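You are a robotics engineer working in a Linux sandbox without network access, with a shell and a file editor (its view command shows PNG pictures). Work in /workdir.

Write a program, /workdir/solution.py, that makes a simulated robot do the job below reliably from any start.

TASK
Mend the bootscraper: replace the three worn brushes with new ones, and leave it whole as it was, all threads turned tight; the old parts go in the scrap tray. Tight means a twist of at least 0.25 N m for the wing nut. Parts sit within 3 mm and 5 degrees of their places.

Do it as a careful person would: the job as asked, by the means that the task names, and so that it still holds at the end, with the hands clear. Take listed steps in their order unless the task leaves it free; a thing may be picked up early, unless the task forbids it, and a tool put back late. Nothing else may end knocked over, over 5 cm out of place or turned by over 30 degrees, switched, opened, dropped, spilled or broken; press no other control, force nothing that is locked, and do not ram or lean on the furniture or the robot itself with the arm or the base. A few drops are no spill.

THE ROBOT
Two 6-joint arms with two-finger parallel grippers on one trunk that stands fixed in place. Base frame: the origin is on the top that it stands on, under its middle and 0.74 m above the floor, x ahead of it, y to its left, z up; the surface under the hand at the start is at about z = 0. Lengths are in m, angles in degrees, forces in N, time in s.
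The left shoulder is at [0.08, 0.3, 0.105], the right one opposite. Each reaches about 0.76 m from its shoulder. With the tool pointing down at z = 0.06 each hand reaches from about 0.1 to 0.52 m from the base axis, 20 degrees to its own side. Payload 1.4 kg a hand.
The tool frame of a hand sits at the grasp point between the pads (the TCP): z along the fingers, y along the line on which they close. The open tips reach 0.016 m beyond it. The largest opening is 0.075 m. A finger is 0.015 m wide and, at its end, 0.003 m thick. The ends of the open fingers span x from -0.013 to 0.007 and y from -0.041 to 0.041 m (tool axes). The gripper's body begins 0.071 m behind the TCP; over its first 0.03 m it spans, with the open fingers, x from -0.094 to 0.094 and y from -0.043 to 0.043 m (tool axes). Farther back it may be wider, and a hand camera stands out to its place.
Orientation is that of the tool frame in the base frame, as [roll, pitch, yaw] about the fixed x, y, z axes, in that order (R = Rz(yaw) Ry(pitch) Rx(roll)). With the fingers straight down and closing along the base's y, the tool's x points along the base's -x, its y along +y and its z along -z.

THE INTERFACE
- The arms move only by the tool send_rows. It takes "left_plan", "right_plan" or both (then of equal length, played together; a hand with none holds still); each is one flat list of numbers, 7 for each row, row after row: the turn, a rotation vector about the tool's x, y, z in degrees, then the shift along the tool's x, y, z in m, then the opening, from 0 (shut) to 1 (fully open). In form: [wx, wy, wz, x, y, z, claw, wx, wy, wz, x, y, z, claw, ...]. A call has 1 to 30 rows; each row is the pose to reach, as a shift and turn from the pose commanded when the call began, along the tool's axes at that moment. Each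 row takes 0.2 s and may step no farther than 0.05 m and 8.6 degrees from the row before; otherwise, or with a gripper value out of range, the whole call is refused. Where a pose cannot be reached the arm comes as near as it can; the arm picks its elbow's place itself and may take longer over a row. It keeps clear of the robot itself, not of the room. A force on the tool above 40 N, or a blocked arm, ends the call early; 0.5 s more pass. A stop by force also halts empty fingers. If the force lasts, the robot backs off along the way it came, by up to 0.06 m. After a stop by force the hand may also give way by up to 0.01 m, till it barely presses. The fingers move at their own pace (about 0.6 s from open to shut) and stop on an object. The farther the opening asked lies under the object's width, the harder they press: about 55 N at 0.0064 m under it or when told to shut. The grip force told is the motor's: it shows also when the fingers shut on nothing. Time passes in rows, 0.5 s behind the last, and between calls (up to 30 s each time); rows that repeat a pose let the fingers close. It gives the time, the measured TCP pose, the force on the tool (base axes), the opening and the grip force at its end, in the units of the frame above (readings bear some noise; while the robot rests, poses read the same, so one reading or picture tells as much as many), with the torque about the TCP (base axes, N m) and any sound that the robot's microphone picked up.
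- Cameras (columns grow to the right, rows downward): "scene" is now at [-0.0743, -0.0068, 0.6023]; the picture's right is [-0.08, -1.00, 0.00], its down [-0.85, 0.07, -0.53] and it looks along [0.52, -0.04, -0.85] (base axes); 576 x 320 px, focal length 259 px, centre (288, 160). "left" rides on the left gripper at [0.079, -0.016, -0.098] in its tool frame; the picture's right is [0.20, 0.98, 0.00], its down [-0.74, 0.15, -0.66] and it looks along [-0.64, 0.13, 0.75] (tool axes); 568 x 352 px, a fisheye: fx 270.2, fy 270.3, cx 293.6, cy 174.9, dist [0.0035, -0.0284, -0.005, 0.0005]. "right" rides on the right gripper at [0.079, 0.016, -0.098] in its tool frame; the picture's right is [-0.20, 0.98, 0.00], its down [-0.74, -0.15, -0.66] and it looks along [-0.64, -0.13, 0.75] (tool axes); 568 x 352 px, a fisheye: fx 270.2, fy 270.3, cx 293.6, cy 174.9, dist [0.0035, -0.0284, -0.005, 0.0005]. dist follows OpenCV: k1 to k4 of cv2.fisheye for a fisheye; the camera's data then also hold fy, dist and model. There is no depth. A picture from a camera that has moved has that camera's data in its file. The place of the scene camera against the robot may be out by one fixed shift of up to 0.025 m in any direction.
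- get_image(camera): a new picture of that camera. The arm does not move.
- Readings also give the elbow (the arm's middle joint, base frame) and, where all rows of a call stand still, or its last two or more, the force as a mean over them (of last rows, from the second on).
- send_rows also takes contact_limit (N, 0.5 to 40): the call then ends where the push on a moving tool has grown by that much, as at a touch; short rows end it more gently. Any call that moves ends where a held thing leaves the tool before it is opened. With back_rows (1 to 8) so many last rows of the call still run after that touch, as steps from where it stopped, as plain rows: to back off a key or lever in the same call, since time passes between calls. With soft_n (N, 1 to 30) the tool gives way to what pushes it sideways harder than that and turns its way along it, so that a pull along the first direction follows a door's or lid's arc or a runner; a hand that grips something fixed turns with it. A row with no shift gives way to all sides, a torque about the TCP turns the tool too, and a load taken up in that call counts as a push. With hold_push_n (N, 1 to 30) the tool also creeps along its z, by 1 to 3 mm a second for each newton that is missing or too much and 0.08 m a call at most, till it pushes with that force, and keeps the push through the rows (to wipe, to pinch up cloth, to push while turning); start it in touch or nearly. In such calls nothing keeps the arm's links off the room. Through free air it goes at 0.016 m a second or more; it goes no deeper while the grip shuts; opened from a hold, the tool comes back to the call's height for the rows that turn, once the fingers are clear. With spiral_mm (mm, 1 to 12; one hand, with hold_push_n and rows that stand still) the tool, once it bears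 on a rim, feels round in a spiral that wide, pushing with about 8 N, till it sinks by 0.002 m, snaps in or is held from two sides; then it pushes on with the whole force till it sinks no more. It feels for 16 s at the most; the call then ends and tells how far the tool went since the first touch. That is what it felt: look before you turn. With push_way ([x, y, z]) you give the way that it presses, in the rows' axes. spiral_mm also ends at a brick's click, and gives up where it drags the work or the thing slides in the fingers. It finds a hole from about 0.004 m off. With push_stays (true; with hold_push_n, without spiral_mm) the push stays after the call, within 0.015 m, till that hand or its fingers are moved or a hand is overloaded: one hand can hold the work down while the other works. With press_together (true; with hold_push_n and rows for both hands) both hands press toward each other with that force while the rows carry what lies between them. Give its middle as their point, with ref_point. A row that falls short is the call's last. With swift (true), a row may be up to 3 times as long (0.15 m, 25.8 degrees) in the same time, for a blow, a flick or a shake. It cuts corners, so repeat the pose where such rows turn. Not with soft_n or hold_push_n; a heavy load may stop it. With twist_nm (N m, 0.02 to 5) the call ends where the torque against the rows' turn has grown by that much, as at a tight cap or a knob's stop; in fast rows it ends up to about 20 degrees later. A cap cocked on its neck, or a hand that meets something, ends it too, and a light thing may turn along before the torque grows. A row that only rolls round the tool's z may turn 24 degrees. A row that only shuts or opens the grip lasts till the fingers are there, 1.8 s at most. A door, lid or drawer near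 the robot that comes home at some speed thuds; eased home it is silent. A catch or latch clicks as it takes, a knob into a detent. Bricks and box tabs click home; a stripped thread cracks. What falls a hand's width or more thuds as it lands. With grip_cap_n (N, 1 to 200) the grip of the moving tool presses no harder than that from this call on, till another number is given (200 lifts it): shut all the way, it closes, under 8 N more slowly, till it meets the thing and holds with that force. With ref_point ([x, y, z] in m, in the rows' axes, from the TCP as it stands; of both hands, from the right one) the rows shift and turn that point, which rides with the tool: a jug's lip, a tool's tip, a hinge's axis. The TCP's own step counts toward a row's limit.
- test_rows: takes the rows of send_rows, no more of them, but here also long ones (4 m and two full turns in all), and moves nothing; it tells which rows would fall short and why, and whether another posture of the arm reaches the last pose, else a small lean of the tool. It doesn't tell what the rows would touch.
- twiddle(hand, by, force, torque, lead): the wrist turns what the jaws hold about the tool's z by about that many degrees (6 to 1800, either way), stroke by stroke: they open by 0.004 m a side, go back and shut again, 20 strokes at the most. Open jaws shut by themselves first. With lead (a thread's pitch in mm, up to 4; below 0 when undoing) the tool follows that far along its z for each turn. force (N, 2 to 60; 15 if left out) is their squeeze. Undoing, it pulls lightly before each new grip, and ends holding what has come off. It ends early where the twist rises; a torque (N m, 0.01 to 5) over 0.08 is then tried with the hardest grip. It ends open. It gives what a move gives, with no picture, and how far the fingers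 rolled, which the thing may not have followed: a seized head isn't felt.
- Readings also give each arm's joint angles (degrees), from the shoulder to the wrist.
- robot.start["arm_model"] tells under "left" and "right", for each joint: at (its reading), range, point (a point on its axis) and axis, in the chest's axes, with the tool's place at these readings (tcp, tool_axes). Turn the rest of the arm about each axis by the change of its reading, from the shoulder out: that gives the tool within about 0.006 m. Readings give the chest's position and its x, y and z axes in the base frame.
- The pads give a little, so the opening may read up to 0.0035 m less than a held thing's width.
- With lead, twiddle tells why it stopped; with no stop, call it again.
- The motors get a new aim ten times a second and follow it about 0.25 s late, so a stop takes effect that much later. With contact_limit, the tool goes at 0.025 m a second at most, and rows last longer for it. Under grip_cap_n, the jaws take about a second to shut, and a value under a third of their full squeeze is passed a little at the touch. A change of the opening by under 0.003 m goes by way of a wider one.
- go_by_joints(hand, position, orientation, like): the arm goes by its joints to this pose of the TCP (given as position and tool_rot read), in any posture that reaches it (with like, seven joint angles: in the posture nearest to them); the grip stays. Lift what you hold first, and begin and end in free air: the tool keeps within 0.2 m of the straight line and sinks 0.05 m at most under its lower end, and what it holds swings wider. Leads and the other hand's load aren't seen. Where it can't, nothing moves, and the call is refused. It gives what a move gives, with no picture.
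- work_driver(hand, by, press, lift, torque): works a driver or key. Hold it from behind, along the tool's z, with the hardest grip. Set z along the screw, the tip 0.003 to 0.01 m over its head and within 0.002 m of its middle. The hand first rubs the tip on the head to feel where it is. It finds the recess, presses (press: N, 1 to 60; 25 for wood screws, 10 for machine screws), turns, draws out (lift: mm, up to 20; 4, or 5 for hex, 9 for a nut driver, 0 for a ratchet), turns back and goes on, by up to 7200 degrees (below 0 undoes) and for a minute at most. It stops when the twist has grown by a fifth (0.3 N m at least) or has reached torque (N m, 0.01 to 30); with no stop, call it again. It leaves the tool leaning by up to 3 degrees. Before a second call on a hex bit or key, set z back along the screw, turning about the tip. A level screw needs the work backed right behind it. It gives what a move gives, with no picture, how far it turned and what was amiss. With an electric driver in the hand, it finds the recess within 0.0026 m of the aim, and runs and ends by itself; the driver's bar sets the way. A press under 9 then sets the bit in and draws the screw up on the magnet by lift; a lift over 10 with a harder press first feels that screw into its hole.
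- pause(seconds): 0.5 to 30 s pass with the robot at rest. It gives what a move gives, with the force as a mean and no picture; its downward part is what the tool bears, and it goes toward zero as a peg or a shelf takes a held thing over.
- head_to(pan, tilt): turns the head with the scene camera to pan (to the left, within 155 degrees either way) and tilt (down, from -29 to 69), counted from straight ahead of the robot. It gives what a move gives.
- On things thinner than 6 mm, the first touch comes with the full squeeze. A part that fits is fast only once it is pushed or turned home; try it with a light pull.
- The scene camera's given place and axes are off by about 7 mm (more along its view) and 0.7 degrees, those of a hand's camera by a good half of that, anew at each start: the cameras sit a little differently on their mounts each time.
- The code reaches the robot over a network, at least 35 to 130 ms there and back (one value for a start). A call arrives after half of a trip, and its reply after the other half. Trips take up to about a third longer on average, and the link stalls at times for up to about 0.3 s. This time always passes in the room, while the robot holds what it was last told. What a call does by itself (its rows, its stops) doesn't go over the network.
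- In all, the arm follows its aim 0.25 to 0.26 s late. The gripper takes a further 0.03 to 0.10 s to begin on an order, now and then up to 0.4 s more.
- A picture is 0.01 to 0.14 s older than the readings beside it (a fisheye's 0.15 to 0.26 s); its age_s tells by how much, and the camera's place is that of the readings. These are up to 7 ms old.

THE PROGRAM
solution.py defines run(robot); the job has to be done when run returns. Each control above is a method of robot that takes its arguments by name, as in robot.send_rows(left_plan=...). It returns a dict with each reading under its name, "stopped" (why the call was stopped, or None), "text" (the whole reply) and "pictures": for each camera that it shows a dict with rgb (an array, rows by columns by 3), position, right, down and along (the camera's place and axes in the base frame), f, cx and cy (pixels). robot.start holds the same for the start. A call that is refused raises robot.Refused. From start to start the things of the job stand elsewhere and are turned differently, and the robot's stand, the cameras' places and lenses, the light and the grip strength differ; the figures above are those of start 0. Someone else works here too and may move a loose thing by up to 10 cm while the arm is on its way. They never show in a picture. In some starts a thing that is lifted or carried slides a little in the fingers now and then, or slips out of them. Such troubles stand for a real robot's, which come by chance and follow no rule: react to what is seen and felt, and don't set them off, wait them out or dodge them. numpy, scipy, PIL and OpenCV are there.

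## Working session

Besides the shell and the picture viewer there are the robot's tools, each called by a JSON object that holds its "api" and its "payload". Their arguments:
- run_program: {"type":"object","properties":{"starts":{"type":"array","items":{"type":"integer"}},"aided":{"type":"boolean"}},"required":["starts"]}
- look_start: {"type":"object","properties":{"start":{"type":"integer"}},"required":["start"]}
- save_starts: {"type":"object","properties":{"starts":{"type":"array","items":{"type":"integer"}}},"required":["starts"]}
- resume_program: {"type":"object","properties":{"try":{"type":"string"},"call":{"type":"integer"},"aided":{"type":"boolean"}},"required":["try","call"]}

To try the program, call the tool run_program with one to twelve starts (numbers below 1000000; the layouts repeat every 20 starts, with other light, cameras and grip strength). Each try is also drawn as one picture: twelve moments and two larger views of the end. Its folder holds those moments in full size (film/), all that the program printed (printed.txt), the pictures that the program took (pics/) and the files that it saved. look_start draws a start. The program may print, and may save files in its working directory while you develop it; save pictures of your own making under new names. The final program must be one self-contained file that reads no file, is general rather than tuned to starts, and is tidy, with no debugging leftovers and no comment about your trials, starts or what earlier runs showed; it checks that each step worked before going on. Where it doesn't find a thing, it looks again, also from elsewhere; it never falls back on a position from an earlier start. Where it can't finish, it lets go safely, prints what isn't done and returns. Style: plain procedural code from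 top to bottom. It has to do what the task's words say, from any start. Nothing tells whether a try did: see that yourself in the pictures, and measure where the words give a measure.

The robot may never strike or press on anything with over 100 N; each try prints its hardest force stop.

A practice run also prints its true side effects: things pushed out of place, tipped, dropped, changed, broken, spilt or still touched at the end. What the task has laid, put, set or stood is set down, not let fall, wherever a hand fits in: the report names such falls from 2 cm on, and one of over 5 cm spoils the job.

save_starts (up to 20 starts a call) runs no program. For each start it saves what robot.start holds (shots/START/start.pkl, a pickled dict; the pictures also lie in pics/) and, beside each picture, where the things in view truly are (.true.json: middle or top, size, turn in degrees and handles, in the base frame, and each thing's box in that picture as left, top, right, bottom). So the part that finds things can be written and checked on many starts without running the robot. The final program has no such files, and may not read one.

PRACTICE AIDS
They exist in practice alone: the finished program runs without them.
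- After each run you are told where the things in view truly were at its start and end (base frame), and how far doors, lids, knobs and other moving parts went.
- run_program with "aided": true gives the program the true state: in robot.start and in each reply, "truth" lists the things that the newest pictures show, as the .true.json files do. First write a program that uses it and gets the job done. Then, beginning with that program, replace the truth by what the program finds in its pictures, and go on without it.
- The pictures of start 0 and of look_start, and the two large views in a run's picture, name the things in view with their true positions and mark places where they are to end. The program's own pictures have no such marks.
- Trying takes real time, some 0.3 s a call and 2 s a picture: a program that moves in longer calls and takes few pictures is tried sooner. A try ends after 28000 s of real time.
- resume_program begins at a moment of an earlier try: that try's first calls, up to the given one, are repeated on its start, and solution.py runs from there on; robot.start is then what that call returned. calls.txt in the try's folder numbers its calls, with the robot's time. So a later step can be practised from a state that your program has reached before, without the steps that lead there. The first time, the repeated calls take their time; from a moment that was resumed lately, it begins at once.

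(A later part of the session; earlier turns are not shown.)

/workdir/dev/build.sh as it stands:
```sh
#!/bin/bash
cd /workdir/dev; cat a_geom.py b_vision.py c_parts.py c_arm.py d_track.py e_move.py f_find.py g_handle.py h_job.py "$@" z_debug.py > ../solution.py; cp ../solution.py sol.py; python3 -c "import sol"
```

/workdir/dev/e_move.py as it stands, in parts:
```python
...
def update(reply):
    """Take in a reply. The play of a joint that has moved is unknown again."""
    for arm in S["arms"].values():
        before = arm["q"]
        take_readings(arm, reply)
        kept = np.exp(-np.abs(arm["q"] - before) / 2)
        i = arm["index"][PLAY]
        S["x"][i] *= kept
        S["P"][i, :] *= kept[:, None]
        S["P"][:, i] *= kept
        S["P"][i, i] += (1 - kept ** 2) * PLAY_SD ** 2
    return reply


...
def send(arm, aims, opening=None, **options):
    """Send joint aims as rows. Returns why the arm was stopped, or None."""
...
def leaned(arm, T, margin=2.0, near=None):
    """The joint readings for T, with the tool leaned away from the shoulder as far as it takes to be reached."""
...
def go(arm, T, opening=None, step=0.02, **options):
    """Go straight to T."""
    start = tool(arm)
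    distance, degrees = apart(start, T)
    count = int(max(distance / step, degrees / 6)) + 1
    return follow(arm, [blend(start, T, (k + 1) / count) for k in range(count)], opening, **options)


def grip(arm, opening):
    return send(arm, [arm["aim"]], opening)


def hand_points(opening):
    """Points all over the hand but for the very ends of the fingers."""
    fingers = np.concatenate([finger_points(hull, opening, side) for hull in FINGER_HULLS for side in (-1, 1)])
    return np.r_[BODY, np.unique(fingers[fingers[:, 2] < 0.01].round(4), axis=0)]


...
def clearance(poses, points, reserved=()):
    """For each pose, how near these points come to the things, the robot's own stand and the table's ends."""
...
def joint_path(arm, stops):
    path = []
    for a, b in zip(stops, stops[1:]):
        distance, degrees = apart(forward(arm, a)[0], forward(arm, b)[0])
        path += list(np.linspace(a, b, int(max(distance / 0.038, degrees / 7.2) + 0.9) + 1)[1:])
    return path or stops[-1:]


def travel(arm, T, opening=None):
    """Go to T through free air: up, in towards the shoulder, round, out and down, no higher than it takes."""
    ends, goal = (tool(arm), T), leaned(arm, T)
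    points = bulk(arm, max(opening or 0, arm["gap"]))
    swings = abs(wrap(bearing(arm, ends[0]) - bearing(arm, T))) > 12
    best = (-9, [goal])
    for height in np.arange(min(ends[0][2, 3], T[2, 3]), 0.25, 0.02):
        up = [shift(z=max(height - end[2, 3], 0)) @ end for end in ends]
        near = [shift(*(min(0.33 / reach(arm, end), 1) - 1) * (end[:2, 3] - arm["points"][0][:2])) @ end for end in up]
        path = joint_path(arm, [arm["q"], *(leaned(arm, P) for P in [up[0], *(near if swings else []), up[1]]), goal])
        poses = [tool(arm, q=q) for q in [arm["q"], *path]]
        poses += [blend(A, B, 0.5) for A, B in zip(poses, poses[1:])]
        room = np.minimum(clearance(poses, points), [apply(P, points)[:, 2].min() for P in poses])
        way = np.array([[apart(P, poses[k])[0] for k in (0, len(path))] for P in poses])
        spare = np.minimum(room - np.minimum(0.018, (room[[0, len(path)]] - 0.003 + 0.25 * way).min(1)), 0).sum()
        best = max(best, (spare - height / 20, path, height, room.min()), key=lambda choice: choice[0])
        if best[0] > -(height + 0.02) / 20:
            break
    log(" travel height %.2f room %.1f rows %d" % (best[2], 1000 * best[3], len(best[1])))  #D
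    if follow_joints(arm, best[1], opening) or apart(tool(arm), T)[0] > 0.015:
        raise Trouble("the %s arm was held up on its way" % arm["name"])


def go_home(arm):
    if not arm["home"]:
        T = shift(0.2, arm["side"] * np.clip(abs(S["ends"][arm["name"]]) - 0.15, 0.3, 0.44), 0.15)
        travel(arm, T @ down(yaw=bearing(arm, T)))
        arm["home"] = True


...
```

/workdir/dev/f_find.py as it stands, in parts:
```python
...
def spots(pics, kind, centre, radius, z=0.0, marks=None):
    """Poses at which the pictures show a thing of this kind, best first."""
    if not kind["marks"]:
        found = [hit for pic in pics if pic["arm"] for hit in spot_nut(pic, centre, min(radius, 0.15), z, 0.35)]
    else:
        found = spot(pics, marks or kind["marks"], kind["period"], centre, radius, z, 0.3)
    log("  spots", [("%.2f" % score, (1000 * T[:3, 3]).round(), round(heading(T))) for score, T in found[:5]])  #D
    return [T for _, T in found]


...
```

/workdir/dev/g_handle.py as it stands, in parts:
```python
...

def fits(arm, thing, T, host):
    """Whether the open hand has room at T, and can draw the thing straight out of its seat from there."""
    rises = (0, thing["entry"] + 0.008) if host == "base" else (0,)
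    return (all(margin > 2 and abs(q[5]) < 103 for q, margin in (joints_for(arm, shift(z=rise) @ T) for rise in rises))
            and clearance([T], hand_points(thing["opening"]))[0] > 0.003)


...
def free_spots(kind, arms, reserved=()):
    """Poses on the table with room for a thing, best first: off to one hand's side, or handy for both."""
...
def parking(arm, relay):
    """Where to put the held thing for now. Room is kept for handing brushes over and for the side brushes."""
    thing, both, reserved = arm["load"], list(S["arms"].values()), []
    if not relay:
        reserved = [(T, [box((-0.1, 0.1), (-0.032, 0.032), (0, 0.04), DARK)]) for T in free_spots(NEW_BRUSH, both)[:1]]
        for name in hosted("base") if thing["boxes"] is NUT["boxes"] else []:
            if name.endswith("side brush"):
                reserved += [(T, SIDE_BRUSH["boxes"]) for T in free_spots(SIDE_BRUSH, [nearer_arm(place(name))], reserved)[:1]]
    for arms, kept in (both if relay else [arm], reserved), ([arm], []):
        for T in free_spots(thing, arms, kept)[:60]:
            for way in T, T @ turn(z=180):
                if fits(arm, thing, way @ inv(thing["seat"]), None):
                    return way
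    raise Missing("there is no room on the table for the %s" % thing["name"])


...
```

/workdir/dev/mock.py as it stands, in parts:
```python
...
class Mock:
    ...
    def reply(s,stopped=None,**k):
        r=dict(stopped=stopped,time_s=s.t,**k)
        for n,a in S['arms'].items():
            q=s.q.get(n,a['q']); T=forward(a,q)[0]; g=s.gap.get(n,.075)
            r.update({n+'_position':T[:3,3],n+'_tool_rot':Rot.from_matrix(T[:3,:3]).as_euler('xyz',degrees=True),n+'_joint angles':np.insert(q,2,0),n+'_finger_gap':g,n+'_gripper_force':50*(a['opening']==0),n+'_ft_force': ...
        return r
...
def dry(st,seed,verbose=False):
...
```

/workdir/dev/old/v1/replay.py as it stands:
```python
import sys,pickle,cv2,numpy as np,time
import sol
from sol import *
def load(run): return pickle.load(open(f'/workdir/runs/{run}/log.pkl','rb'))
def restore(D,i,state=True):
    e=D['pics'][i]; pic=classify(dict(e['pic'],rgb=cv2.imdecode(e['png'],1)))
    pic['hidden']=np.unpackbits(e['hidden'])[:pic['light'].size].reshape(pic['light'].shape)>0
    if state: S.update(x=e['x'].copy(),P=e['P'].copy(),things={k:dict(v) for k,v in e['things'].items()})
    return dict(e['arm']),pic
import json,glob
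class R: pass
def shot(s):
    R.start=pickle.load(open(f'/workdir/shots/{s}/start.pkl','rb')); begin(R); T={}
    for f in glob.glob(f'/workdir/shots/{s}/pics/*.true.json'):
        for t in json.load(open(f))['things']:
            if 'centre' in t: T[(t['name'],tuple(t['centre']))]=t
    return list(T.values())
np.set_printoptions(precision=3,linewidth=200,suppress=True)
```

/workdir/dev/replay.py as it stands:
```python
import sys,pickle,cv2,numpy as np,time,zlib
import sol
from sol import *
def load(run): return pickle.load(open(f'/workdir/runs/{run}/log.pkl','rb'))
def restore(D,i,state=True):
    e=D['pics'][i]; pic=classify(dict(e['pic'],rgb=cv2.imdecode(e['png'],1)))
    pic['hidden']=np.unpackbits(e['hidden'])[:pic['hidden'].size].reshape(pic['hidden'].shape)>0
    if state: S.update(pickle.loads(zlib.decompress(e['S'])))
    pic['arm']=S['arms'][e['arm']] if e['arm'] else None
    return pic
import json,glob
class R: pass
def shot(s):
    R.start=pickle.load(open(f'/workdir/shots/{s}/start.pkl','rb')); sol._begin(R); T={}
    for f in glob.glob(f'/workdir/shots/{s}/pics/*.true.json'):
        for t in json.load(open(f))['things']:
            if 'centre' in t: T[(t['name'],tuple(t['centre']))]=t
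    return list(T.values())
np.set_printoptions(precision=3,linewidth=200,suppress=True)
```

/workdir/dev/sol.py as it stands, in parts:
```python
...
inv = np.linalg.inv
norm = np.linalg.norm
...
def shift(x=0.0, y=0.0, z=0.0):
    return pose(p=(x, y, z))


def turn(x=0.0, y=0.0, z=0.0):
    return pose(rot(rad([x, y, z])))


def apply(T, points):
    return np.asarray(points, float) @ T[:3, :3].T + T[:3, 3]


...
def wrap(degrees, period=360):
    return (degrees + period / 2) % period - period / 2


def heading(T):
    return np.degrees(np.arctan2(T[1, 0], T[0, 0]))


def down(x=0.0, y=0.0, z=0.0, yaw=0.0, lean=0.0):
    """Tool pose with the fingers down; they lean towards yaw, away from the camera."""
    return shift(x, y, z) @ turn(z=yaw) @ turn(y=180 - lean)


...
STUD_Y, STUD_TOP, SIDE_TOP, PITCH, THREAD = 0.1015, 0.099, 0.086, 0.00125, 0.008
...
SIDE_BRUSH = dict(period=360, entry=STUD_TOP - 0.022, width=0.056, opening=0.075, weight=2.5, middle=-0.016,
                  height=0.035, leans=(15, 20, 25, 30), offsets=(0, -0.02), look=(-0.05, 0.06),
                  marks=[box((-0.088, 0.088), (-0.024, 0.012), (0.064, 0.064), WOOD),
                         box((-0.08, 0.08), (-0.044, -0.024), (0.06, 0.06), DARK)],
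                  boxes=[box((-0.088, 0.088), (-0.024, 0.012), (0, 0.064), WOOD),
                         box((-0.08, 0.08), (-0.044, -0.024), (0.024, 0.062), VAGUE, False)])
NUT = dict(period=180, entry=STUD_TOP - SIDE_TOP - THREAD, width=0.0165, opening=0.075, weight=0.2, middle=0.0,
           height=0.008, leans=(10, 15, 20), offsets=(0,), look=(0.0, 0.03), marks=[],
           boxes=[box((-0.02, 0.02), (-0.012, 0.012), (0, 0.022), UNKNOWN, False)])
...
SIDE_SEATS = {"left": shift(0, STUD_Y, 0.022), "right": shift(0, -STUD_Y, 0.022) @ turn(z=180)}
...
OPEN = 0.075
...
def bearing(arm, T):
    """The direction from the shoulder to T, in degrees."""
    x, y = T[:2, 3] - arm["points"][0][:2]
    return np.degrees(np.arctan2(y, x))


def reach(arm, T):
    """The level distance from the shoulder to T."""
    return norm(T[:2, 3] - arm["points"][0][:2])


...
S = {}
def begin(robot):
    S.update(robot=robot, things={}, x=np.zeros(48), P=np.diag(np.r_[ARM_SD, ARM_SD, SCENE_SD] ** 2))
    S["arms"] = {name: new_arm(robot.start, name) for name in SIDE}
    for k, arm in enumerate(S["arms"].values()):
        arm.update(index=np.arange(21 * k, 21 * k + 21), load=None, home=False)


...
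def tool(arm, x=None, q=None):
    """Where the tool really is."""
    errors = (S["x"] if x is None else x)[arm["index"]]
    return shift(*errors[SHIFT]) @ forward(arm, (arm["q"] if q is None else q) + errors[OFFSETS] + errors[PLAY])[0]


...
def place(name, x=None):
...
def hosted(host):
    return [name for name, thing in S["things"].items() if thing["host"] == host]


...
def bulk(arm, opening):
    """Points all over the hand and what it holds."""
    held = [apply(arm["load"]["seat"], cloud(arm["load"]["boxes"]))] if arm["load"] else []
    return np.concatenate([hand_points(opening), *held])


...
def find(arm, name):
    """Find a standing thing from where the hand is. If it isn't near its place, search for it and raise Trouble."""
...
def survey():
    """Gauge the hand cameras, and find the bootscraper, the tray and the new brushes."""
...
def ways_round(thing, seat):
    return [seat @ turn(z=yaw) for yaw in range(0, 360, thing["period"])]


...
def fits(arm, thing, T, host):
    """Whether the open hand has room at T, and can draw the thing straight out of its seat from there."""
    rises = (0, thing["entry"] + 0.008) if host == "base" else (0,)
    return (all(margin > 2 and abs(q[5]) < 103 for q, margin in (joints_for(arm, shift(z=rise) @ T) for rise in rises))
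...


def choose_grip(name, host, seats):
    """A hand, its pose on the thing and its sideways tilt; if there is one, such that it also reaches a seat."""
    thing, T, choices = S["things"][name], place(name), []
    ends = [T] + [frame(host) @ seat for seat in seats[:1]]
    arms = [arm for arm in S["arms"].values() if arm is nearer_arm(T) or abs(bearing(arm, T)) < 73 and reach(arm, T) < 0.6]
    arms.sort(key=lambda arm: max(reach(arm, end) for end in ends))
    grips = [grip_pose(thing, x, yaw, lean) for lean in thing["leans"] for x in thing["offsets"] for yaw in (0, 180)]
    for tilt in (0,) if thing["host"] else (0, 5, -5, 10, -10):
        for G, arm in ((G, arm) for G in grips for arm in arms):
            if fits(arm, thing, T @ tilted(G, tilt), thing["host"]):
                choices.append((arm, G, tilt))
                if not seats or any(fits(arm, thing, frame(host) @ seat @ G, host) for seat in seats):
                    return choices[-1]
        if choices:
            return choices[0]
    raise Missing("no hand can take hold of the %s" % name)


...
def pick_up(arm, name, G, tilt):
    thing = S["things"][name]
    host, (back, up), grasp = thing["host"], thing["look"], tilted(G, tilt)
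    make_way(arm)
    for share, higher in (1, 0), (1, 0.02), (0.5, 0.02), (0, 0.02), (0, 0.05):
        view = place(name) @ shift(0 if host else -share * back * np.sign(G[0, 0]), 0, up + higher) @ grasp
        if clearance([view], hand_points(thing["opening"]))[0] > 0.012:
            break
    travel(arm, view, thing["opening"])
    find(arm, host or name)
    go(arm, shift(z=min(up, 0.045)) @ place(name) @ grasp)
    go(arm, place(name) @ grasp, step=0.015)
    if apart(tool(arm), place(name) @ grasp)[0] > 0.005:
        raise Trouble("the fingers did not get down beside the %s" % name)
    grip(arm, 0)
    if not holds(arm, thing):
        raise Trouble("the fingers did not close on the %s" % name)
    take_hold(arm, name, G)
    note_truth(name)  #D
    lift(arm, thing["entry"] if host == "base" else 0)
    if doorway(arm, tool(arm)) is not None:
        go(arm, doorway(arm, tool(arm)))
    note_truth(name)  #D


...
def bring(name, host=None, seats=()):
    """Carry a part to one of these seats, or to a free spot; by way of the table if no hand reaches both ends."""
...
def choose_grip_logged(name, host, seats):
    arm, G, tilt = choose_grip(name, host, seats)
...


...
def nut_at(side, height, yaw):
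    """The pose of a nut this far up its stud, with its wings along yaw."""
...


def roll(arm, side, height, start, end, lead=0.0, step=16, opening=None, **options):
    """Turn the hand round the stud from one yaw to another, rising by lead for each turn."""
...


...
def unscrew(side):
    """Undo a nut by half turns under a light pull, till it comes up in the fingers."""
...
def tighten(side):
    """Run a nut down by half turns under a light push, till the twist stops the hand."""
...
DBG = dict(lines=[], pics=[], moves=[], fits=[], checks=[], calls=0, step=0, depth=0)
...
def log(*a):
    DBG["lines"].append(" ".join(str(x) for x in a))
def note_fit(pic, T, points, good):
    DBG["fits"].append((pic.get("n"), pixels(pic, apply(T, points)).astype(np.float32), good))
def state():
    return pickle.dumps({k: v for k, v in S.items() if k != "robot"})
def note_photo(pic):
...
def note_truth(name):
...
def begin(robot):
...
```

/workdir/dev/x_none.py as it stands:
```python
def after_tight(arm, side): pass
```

```bash
cd /workdir/dev; python3 - <<'E'
s=open('g_handle.py').read()
s=s.replace('''                if not seats or any(''','''                if not seats or G[2, 2] < -0.92 + 0.06 * (thing["period"] == 360) and any(''')
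s=s.replace('''        if clearance([view], hand_points(thing["opening"]))[0] > 0.012:''','''        if reach(arm, view) > 0.165 and clearance([view], hand_points(thing["opening"]))[0] > 0.012:''')
open('g_handle.py','w').write(s)
s=open('e_move.py').read()
s=s.replace('''        near = [shift(*(min(0.33 / reach(arm, end), 1) - 1) * (end[:2, 3] - arm["points"][0][:2])) @ end for end in up]
        path = joint_path(arm, [arm["q"], *(leaned(arm, P) for P in [up[0], *(near if swings else []), up[1]]), goal])
''','''        near = [at_reach(arm, end, np.clip(reach(arm, end), 0.23, 0.33)) for end in up if swings]
        try:
            path = joint_path(arm, [arm["q"], *(leaned(arm, P) for P in [up[0], *near, up[1]]), goal])
        except Trouble:
            continue
''')
s=s.replace('''def travel(''','''def at_reach(arm, T, distance):
    return shift(*(distance / reach(arm, T) - 1) * (T[:2, 3] - arm["points"][0][:2])) @ T


def travel(''').replace("best = (-9, [goal])","best = (-9, joint_path(arm, [arm[\"q\"], goal]), 0, 0)")
open('e_move.py','w').write(s)
s=open('z_debug.py').read()
s=s.replace('''    DBG["lines"].append(" ".join(str(x) for x in a))
''','''    DBG["lines"].append(" ".join(str(x) for x in a))
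    if a[0] == "TROUBLE":
        DBG["troubles"] = DBG.get("troubles", 0) + 1
        if DBG["troubles"] > globals().get("MAX_TROUBLES", 99): raise KeyboardInterrupt
''').replace('''            return reply
''','''            if reply["time_s"] > globals().get("MAX_TIME", 9999) if "time_s" in reply else 0: raise KeyboardInterrupt
            return reply
''')
open('z_debug.py','w').write(s)
E
cat > x4.py <<'E'
MAX_TROUBLES=6; MAX_TIME=950
full_run=run
def mode(): return {-1.5:'nut',8.3:'side'}.get(S['robot'].start['head pan, tilt'][0])
def after_tight(arm,side):
    log('TEXT',DBG['reply']['text'][:1500].replace('\n',' | '))
    if mode()!='nut': return
    out=bearing(arm,nut_at(side,0,0)); yaw=heading(tool(arm)@turn(y=180))
    grip(arm,OPEN); note_truth(side+' wing nut')
    if wrap(yaw-out)<-70: roll(arm,side,0,yaw,yaw+180); yaw+=180
    grip(arm,0)
    for k in range(22):
        if wrap(yaw-out)<-108: break
        send(arm,[arm['aim']+[0,0,0,0,0,-1.5*arm['axes'][5][2]*(1 if k<10 else 3)]]*2); yaw=heading(tool(arm)@turn(y=180)); note_truth(side+' wing nut')
def pecks(name,seat,entry):
    pick_up(*choose_grip_logged(name,'base',ways_round(S['things'][name],seat))); thing=S['things'][name]; arm=S['arms'][thing['host']]
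    seat=[w for w in ways_round(thing,seat) if fits(arm,thing,place('base')@w@inv(thing['seat']),'base')][0]
    travel(arm,shift(z=entry+.018)@place('base')@seat@inv(thing['seat'])); pic=find(arm,'base'); goal=place('base')@seat@inv(thing['seat'])
    for d in [(x,0) for x in(-4,-3,-2,-1,0,1,2,3,4)]+[(0,y) for y in(-4,-3,-2,-1,1,2,3,4)]:
        dx,dy=np.array(d)/1000
        go(arm,shift(dx,dy,entry+.004)@goal,step=.008); e=1000*(tool(arm)-goal)[:2,3]
        go(arm,shift(dx,dy,entry-.005)@goal,step=.005,press=2); note_truth(name)
        log('PECK',d,e.round(1),(1000*(tool(arm)-goal)[:2,3]).round(1),'sunk %.1f'%(1000*(goal[2,3]+entry-tool(arm)[2,3])))
        go(arm,shift(dx,dy,entry+.012)@goal)
def run(robot):
    S['robot']=robot
    if not mode(): return full_run(robot)
    begin(robot); survey(); arm=S['arms']['right']
    log('TEST',robot.test_rows(right_plan=[0,0,0,0,0,0,1.])['text'])
    travel(arm,down(.25,-.3,.13)); r=DBG['reply']
    rep=update(robot.go_by_joints(hand='right',position=list(r['right_position']),orientation=list(r['right_tool_rot']),like=list(r['right_joint angles'])))
    log('GBJ',rep['text'].replace('\n',' | ')); arm['aim'],arm['sent']=arm['q'],arm['read']; go(arm,down(.27,-.28,.13)); go(arm,down(.25,-.3,.13))
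    unscrew('right'); bring('right wing nut'); seat=inv(place('base'))@nut_at('right',THREAD,bearing(arm,nut_at('right',0,0))+20)
    if mode()=='nut':
        pecks('right wing nut',seat,NUT['entry'])
    else:
        bring('right side brush'); pecks('right side brush',SIDE_SEATS['right'],SIDE_BRUSH['entry']); bring('right side brush','base',[SIDE_SEATS['right']])
    bring('right wing nut','base',[seat]); tighten('right'); go_home(arm)
E
./build.sh x_none.py; python3 mock.py 2 16 11 6 0 2>&1 | cut -c1-300 | uniq; cat > t_survey.py <<'E'
from replay import *
import sol
for s in map(int,sys.argv[1:]):
    T=shot(s); DBG['lines']=[]; t0=time.time()
    class M:
        start=R.start
        def head_to(**k): return R.start
        def get_image(camera): return R.start
    S['robot']=M
    sol.go=sol.follow_joints=sol.go_home=sol.travel=lambda *a,**k:None; sol.see_fingers=lambda p:True; DBG['step']=0
    try: sol.survey()
    except Missing as e: print(s,e); continue
    print(s,'%.1f'%(time.time()-t0),[l.split()[1] for l in DBG['lines'] if 'fit' in l],end=' ')
    for n in hosted(None):
        t=min(T,key=lambda t:norm(place(n)[:2,3]-t['centre'][:2])+9*(t['name'][:5]!={'b':'boots','t':'scrap','n':'green'}[n[0]]))
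        print(n[0],(1000*(place(n)[:2,3]-t['centre'][:2])).round(),end='')
    print()
E
python3 t_survey.py 0 1 2 5 6 13 17 19
```

```text
start 16 t 424 cpu 20 leaf 48 elbow 109 spare [4.0, 4.4, 6.8, 8.3] | rs:r15 ls:r15 wb:r10 wb:r10 wb:r10 nb:l10 nb:r10 nb:l10 nb:r10 nb:l10 ls:r15 lw:r10 rs:r15 rw:r10 []
start 11 t 358 cpu 15 leaf 45 elbow 251 spare [-34.3, -33.9, -29.1, -21.6] | rs:r15 ls:l15 wb:r10 wb:r10 wb:r10 nb:l10 nb:l10 nb:l10 ls:l15 lw:l10 rs:r15 rw:r10 []
start 6 t 401 cpu 12 leaf 46 elbow 171 spare [4.4, 4.4, 7.2, 8.2] | rs:r15 ls:r15 wb:r10 wb:r10 wb:r10 nb:l10 nb:r10 nb:l10 nb:r10 nb:l10 ls:r15 lw:r10 rs:r15 rw:r10 []
start 0 t 395 cpu 14 leaf 50 elbow 71 spare [-8.1, 5.7, 5.8, 7.5] | rs:r15 ls:r15 wb:r10 wb:r10 wb:r10 nb:l10 nb:r10 nb:l10 nb:r10 nb:l10 ls:r15 lw:r10 rs:r15 rw:r10 []
0 5.2 ['0.98', '0.48', '1.00', '0.97', '0.98'] b [ 4. -4.]t [ 8. -6.]n [ 0. -5.]n [ 1. -6.]n [ 1. -6.]
1 8.5 ['0.95', '0.93', '1.00', '0.99'] b [18.  2.]n [16.  2.]n [16. -0.]n [17.  0.]t [ 16. -15.]
2 4.9 ['0.75', '1.00', '1.00', '0.94'] b [-1.  4.]t [-3.  4.]n [-1.  4.]n [-3.  5.]n [-1.  4.]
5 4.9 ['0.62', '0.97', '0.96', '1.00'] b [13. -0.]t [18. -4.]n [17.  8.]n [12.  4.]n [9. 3.]
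6 4.7 ['0.44', '1.00', '0.91', '0.97'] b [13.  9.]t [-555.  309.]n [12. 13.]n [14. 11.]n [18. 16.]
13 6.8 ['0.58', '0.85', '0.89', '0.66'] b [17. 14.]t [ 39. -10.]n [26. 20.]n [47. 39.]n [-0. 25.]
17 6.2 ['0.99', '0.68', '1.00', '1.00', '0.87'] b [-2. -5.]t [-3. -6.]n [-1. -3.]n [-3. -5.]n [ 2. -3.]
19 6.8 ['0.98', '1.00', '0.98', '1.00'] b [15.  9.]n [16. 14.]n [14.  9.]n [15. 11.]t [12. 12.]
```

```bash
cd /workdir/dev; grep -B1 -A1 "room -" /tmp/mock_11.txt /tmp/mock_0.txt | cut -c1-100 | head -30
```

```text
/tmp/mock_11.txt-STEP 2 call 19 bring ('right wing nut',) cpu 22
/tmp/mock_11.txt: travel height 0.24 room -3.6 rows 29
/tmp/mock_11.txt-t38 c20 r [  37.1 -520.    37.3] yaw 0.0 z [ 9.9 -0. ] lag [ 0.2 -0.5 -0.4  0.4  0.
--
/tmp/mock_11.txt-STEP 5 call 46 bring ('left wing nut',) cpu 25
/tmp/mock_11.txt: travel height 0.04 room -29.1 rows 16
/tmp/mock_11.txt-t89 c47 l [ 80.  497.1  37.3] yaw 90.0 z [-0. 10.] lag [ 0.3  0.5 -0.4 -0.4  0.4  0
--
/tmp/mock_11.txt-GRIP left side brush left [-0.004 -0.016  0.046] lean 15 0
/tmp/mock_11.txt: travel height 0.06 room -33.9 rows 16
/tmp/mock_11.txt-t97 c52 l [381.2  77.5 128.3] yaw 0.0 z [14.8 -0. ] lag [-0.2 -0.5  0.5 -0.4 -0.3 -
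--
/tmp/mock_11.txt-GRIP left wing nut left [-0.003  0.     0.019] lean 10 0
/tmp/mock_11.txt: travel height 0.24 room -21.6 rows 24
/tmp/mock_11.txt-t241 c145 l [ 79.7 492.   99.2] yaw 89.9 z [0.1 9.9] lag [-0.2 -0.5 -0.5  0.4 -0.4 
--
/tmp/mock_11.txt-t245 c149 l [ 79.5 492.   34.3] yaw 90.0 z [0.  9.9] lag [-0.2  0.5  0.5 -0.4 -0.4 
/tmp/mock_11.txt: travel height 0.05 room -34.3 rows 19
/tmp/mock_11.txt-t249 c150 l [382.2  94.1 136.3] yaw -12.4 z [ 9.7 -2.1] lag [-0.3 -0.4  0.5 -0.4 -0
--
/tmp/mock_0.txt-t161 c94 r [ 200. -440.  150.] yaw -45.0 z [0. 0.] lag [ 0.2  0.5 -0.5 -0.4  0.4  0.
/tmp/mock_0.txt: travel height 0.24 room -8.1 rows 23
/tmp/mock_0.txt-t167 c95 l [ 91.1 123.2  79.7] yaw 2.0 z [9.9 0.3] lag [-0.3 -0.5 -0.5  0.4 -0.4 -0.
```

```bash
cd /workdir/dev; cat > t_dbg.py <<'E'
from mock import *
import sol
old=sol.travel
def tr(arm,T,opening=None):
    pts=bulk(arm,max(opening or 0,arm['gap'])); n=len(DBG['lines']); a=clearance([tool(arm),T],pts); old(arm,T,opening)
    l=[l for l in DBG['lines'][n:] if 'travel' in l][0]
    if 'room -' in l: print(l,a,T[:3,3],S['ends'],apply(T,pts).min(0),apply(T,pts).max(0))
sol.travel=tr
dry(11,2)
E
python3 t_dbg.py | cut -c1-250
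```

```text
 travel height 0.24 room -3.6 rows 29 [0.017 0.035] [ 0.037 -0.52   0.037] {'left': 0.582, 'right': -0.598} [-0.075 -0.563  0.018] [ 0.117 -0.477  0.162]
 travel height 0.04 room -29.1 rows 16 [0.018 0.005] [0.08  0.497 0.037] {'left': 0.582, 'right': -0.598} [0.037 0.385 0.018] [0.123 0.577 0.162]
 travel height 0.06 room -33.9 rows 16 [0.008 0.019] [0.381 0.077 0.128] {'left': 0.582, 'right': -0.598} [0.262 0.012 0.118] [0.454 0.143 0.259]
 travel height 0.24 room -21.6 rows 24 [0.007 0.01 ] [0.079 0.492 0.099] {'left': 0.582, 'right': -0.598} [0.014 0.38  0.089] [0.145 0.572 0.224]
 travel height 0.05 room -34.3 rows 19 [0.01  0.018] [0.382 0.094 0.136] {'left': 0.582, 'right': -0.598} [0.264 0.035 0.117] [0.47  0.16  0.261]
start 11 t 358 cpu 16 leaf 45 elbow 251 spare [-34.3, -33.9, -29.1, -21.6] | rs:r15 ls:l15 wb:r10 wb:r10 wb:r10 nb:l10 nb:l10 nb:l10 ls:l15 lw:l10 rs:r15 rw:r10 []
```

```bash
cd /workdir/dev; python3 - <<'E'
s=open('e_move.py').read()
s=s.replace("np.clip(reach(arm, end), 0.23, 0.33)","min(reach(arm, end), 0.33)")
open('e_move.py','w').write(s)
s=open('g_handle.py').read()
s=s.replace("def fits(arm, thing, T, host):","def fits(arm, thing, T, host, room=0.003):").replace('''hand_points(thing["opening"]))[0] > 0.003)''','''hand_points(thing["opening"]))[0] > room)''')
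s=s.replace('''    for arms, kept in (both if relay else [arm], reserved), ([arm], []):
        for T in free_spots(thing, arms, kept)[:60]:''','''    for arms, kept, room in (both if relay else [arm], reserved, 0.02), (both if relay else [arm], [], 0.008), ([arm], [], 0.003):
        for T in free_spots(thing, arms, kept)[:80]:''').replace('''way @ inv(thing["seat"]), None):''','''way @ inv(thing["seat"]), None, room):''')
open('g_handle.py','w').write(s)
s=open('f_find.py').read()
s=s.replace("    return [T for _, T in found]","    return [T for _, T in found if 0 < T[0, 3] < 0.75 and S[\"ends\"][\"right\"] - 0.1 < T[1, 3] < S[\"ends\"][\"left\"] + 0.1]")
open('f_find.py','w').write(s)
E
./build.sh x_none.py; (python3 mock.py 2 11 0 5 2>&1 | cut -c1-300 | uniq & python3 mock.py 3 2 3 17 2>&1 | cut -c1-300 | uniq; wait); ./build.sh x4.py
```

```text
start 11 t 346 cpu 11 leaf 45 elbow 251 spare [3.5, 4.3, 5.8, 7.5] | rs:r15 ls:l15 wb:r10 wb:r10 wb:r10 nb:l10 nb:l10 nb:l10 ls:l15 lw:l10 rs:r15 rw:r10 []
start 0 t 369 cpu 12 leaf 50 elbow 114 spare [5.7, 5.8, 7.5, 8.4] | rs:r15 ls:r15 wb:r10 wb:r10 wb:r10 nb:l10 nb:r10 nb:l10 nb:r10 nb:l10 ls:r15 lw:r10 rs:r15 rw:r10 []
start 5 t 353 cpu 14 leaf 50 elbow 186 spare [2.6, 2.8, 3.9, 6.4] | rs:r15 ls:l15 wb:r10 wb:r10 wb:r10 nb:l10 nb:l10 nb:l10 ls:l15 lw:l10 rs:r15 rw:r10 []
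start 2 t 349 cpu 13 leaf 27 elbow 268 spare [3.6, 4.5, 4.6, 6.7] | rs:r15 ls:l15 wb:r10 wb:r10 wb:r10 nb:l10 nb:l10 nb:l10 ls:l15 lw:l10 rs:r15 rw:r10 []
start 3 t 394 cpu 16 leaf 36 elbow 349 spare [2.0, 2.7, 3.6, 5.5] | rs:l15 ls:l15 wb:r20 wb:l10 wb:r10 wb:l10 nb:l10 nb:l10 nb:l10/5 ls:l15 lw:l10 rs:l15 rw:l10 []
start 17 t 360 cpu 15 leaf 52 elbow 117 spare [1.7, 2.9, 6.2, 7.3] | rs:r15 ls:l15 wb:r10 wb:r10 wb:r10 nb:l10 nb:l10 nb:l10 ls:l15 lw:l10 rs:r15 rw:r10 []
```

```bash
cd /workdir; ls; ls dev runs; wc -l dev/*.py solution.py; cat dev/build.sh
```

```text
dev
pics
runs
shots
solution.py
start0
dev:
V.npy
a_geom.py
b_vision.py
build.sh
c_arm.py
c_parts.py
d_track.py
dims.py
e_move.py
f_find.py
fits.pkl
fits2.pkl
g_handle.py
h_job.py
kin.py
mock.py
mont.py
old
replay.py
sol.py
t_dbg.py
t_ends.py
t_nut.py
t_nutcrop.py
t_survey.py
t_table.py
view.py
vis0.py
vis1.py
x1.py
x2.py
x3.py
x4.py
x_none.py
z_debug.py

runs:
002_start2
003_start2
003_start4
003_start5
004_start5
005_start0
005_start5
006_start0
006_start2
006_start5
    79 dev/a_geom.py
   283 dev/b_vision.py
    67 dev/c_arm.py
    40 dev/c_parts.py
   192 dev/d_track.py
    23 dev/dims.py
   181 dev/e_move.py
    98 dev/f_find.py
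   218 dev/g_handle.py
   122 dev/h_job.py
    42 dev/kin.py
    73 dev/mock.py
    16 dev/mont.py
    19 dev/replay.py
  1392 dev/sol.py
     9 dev/t_dbg.py
     4 dev/t_ends.py
    22 dev/t_nut.py
    14 dev/t_nutcrop.py
    17 dev/t_survey.py
     9 dev/t_table.py
    21 dev/view.py
    46 dev/vis0.py
   139 dev/vis1.py
    25 dev/x1.py
    33 dev/x2.py
    49 dev/x3.py
    37 dev/x4.py
     1 dev/x_none.py
    75 dev/z_debug.py
  1392 solution.py
  4738 total
#!/bin/bash
cd /workdir/dev; cat a_geom.py b_vision.py c_parts.py c_arm.py d_track.py e_move.py f_find.py g_handle.py h_job.py "$@" z_debug.py > ../solution.py; cp ../solution.py sol.py; python3 -c "import sol"
```

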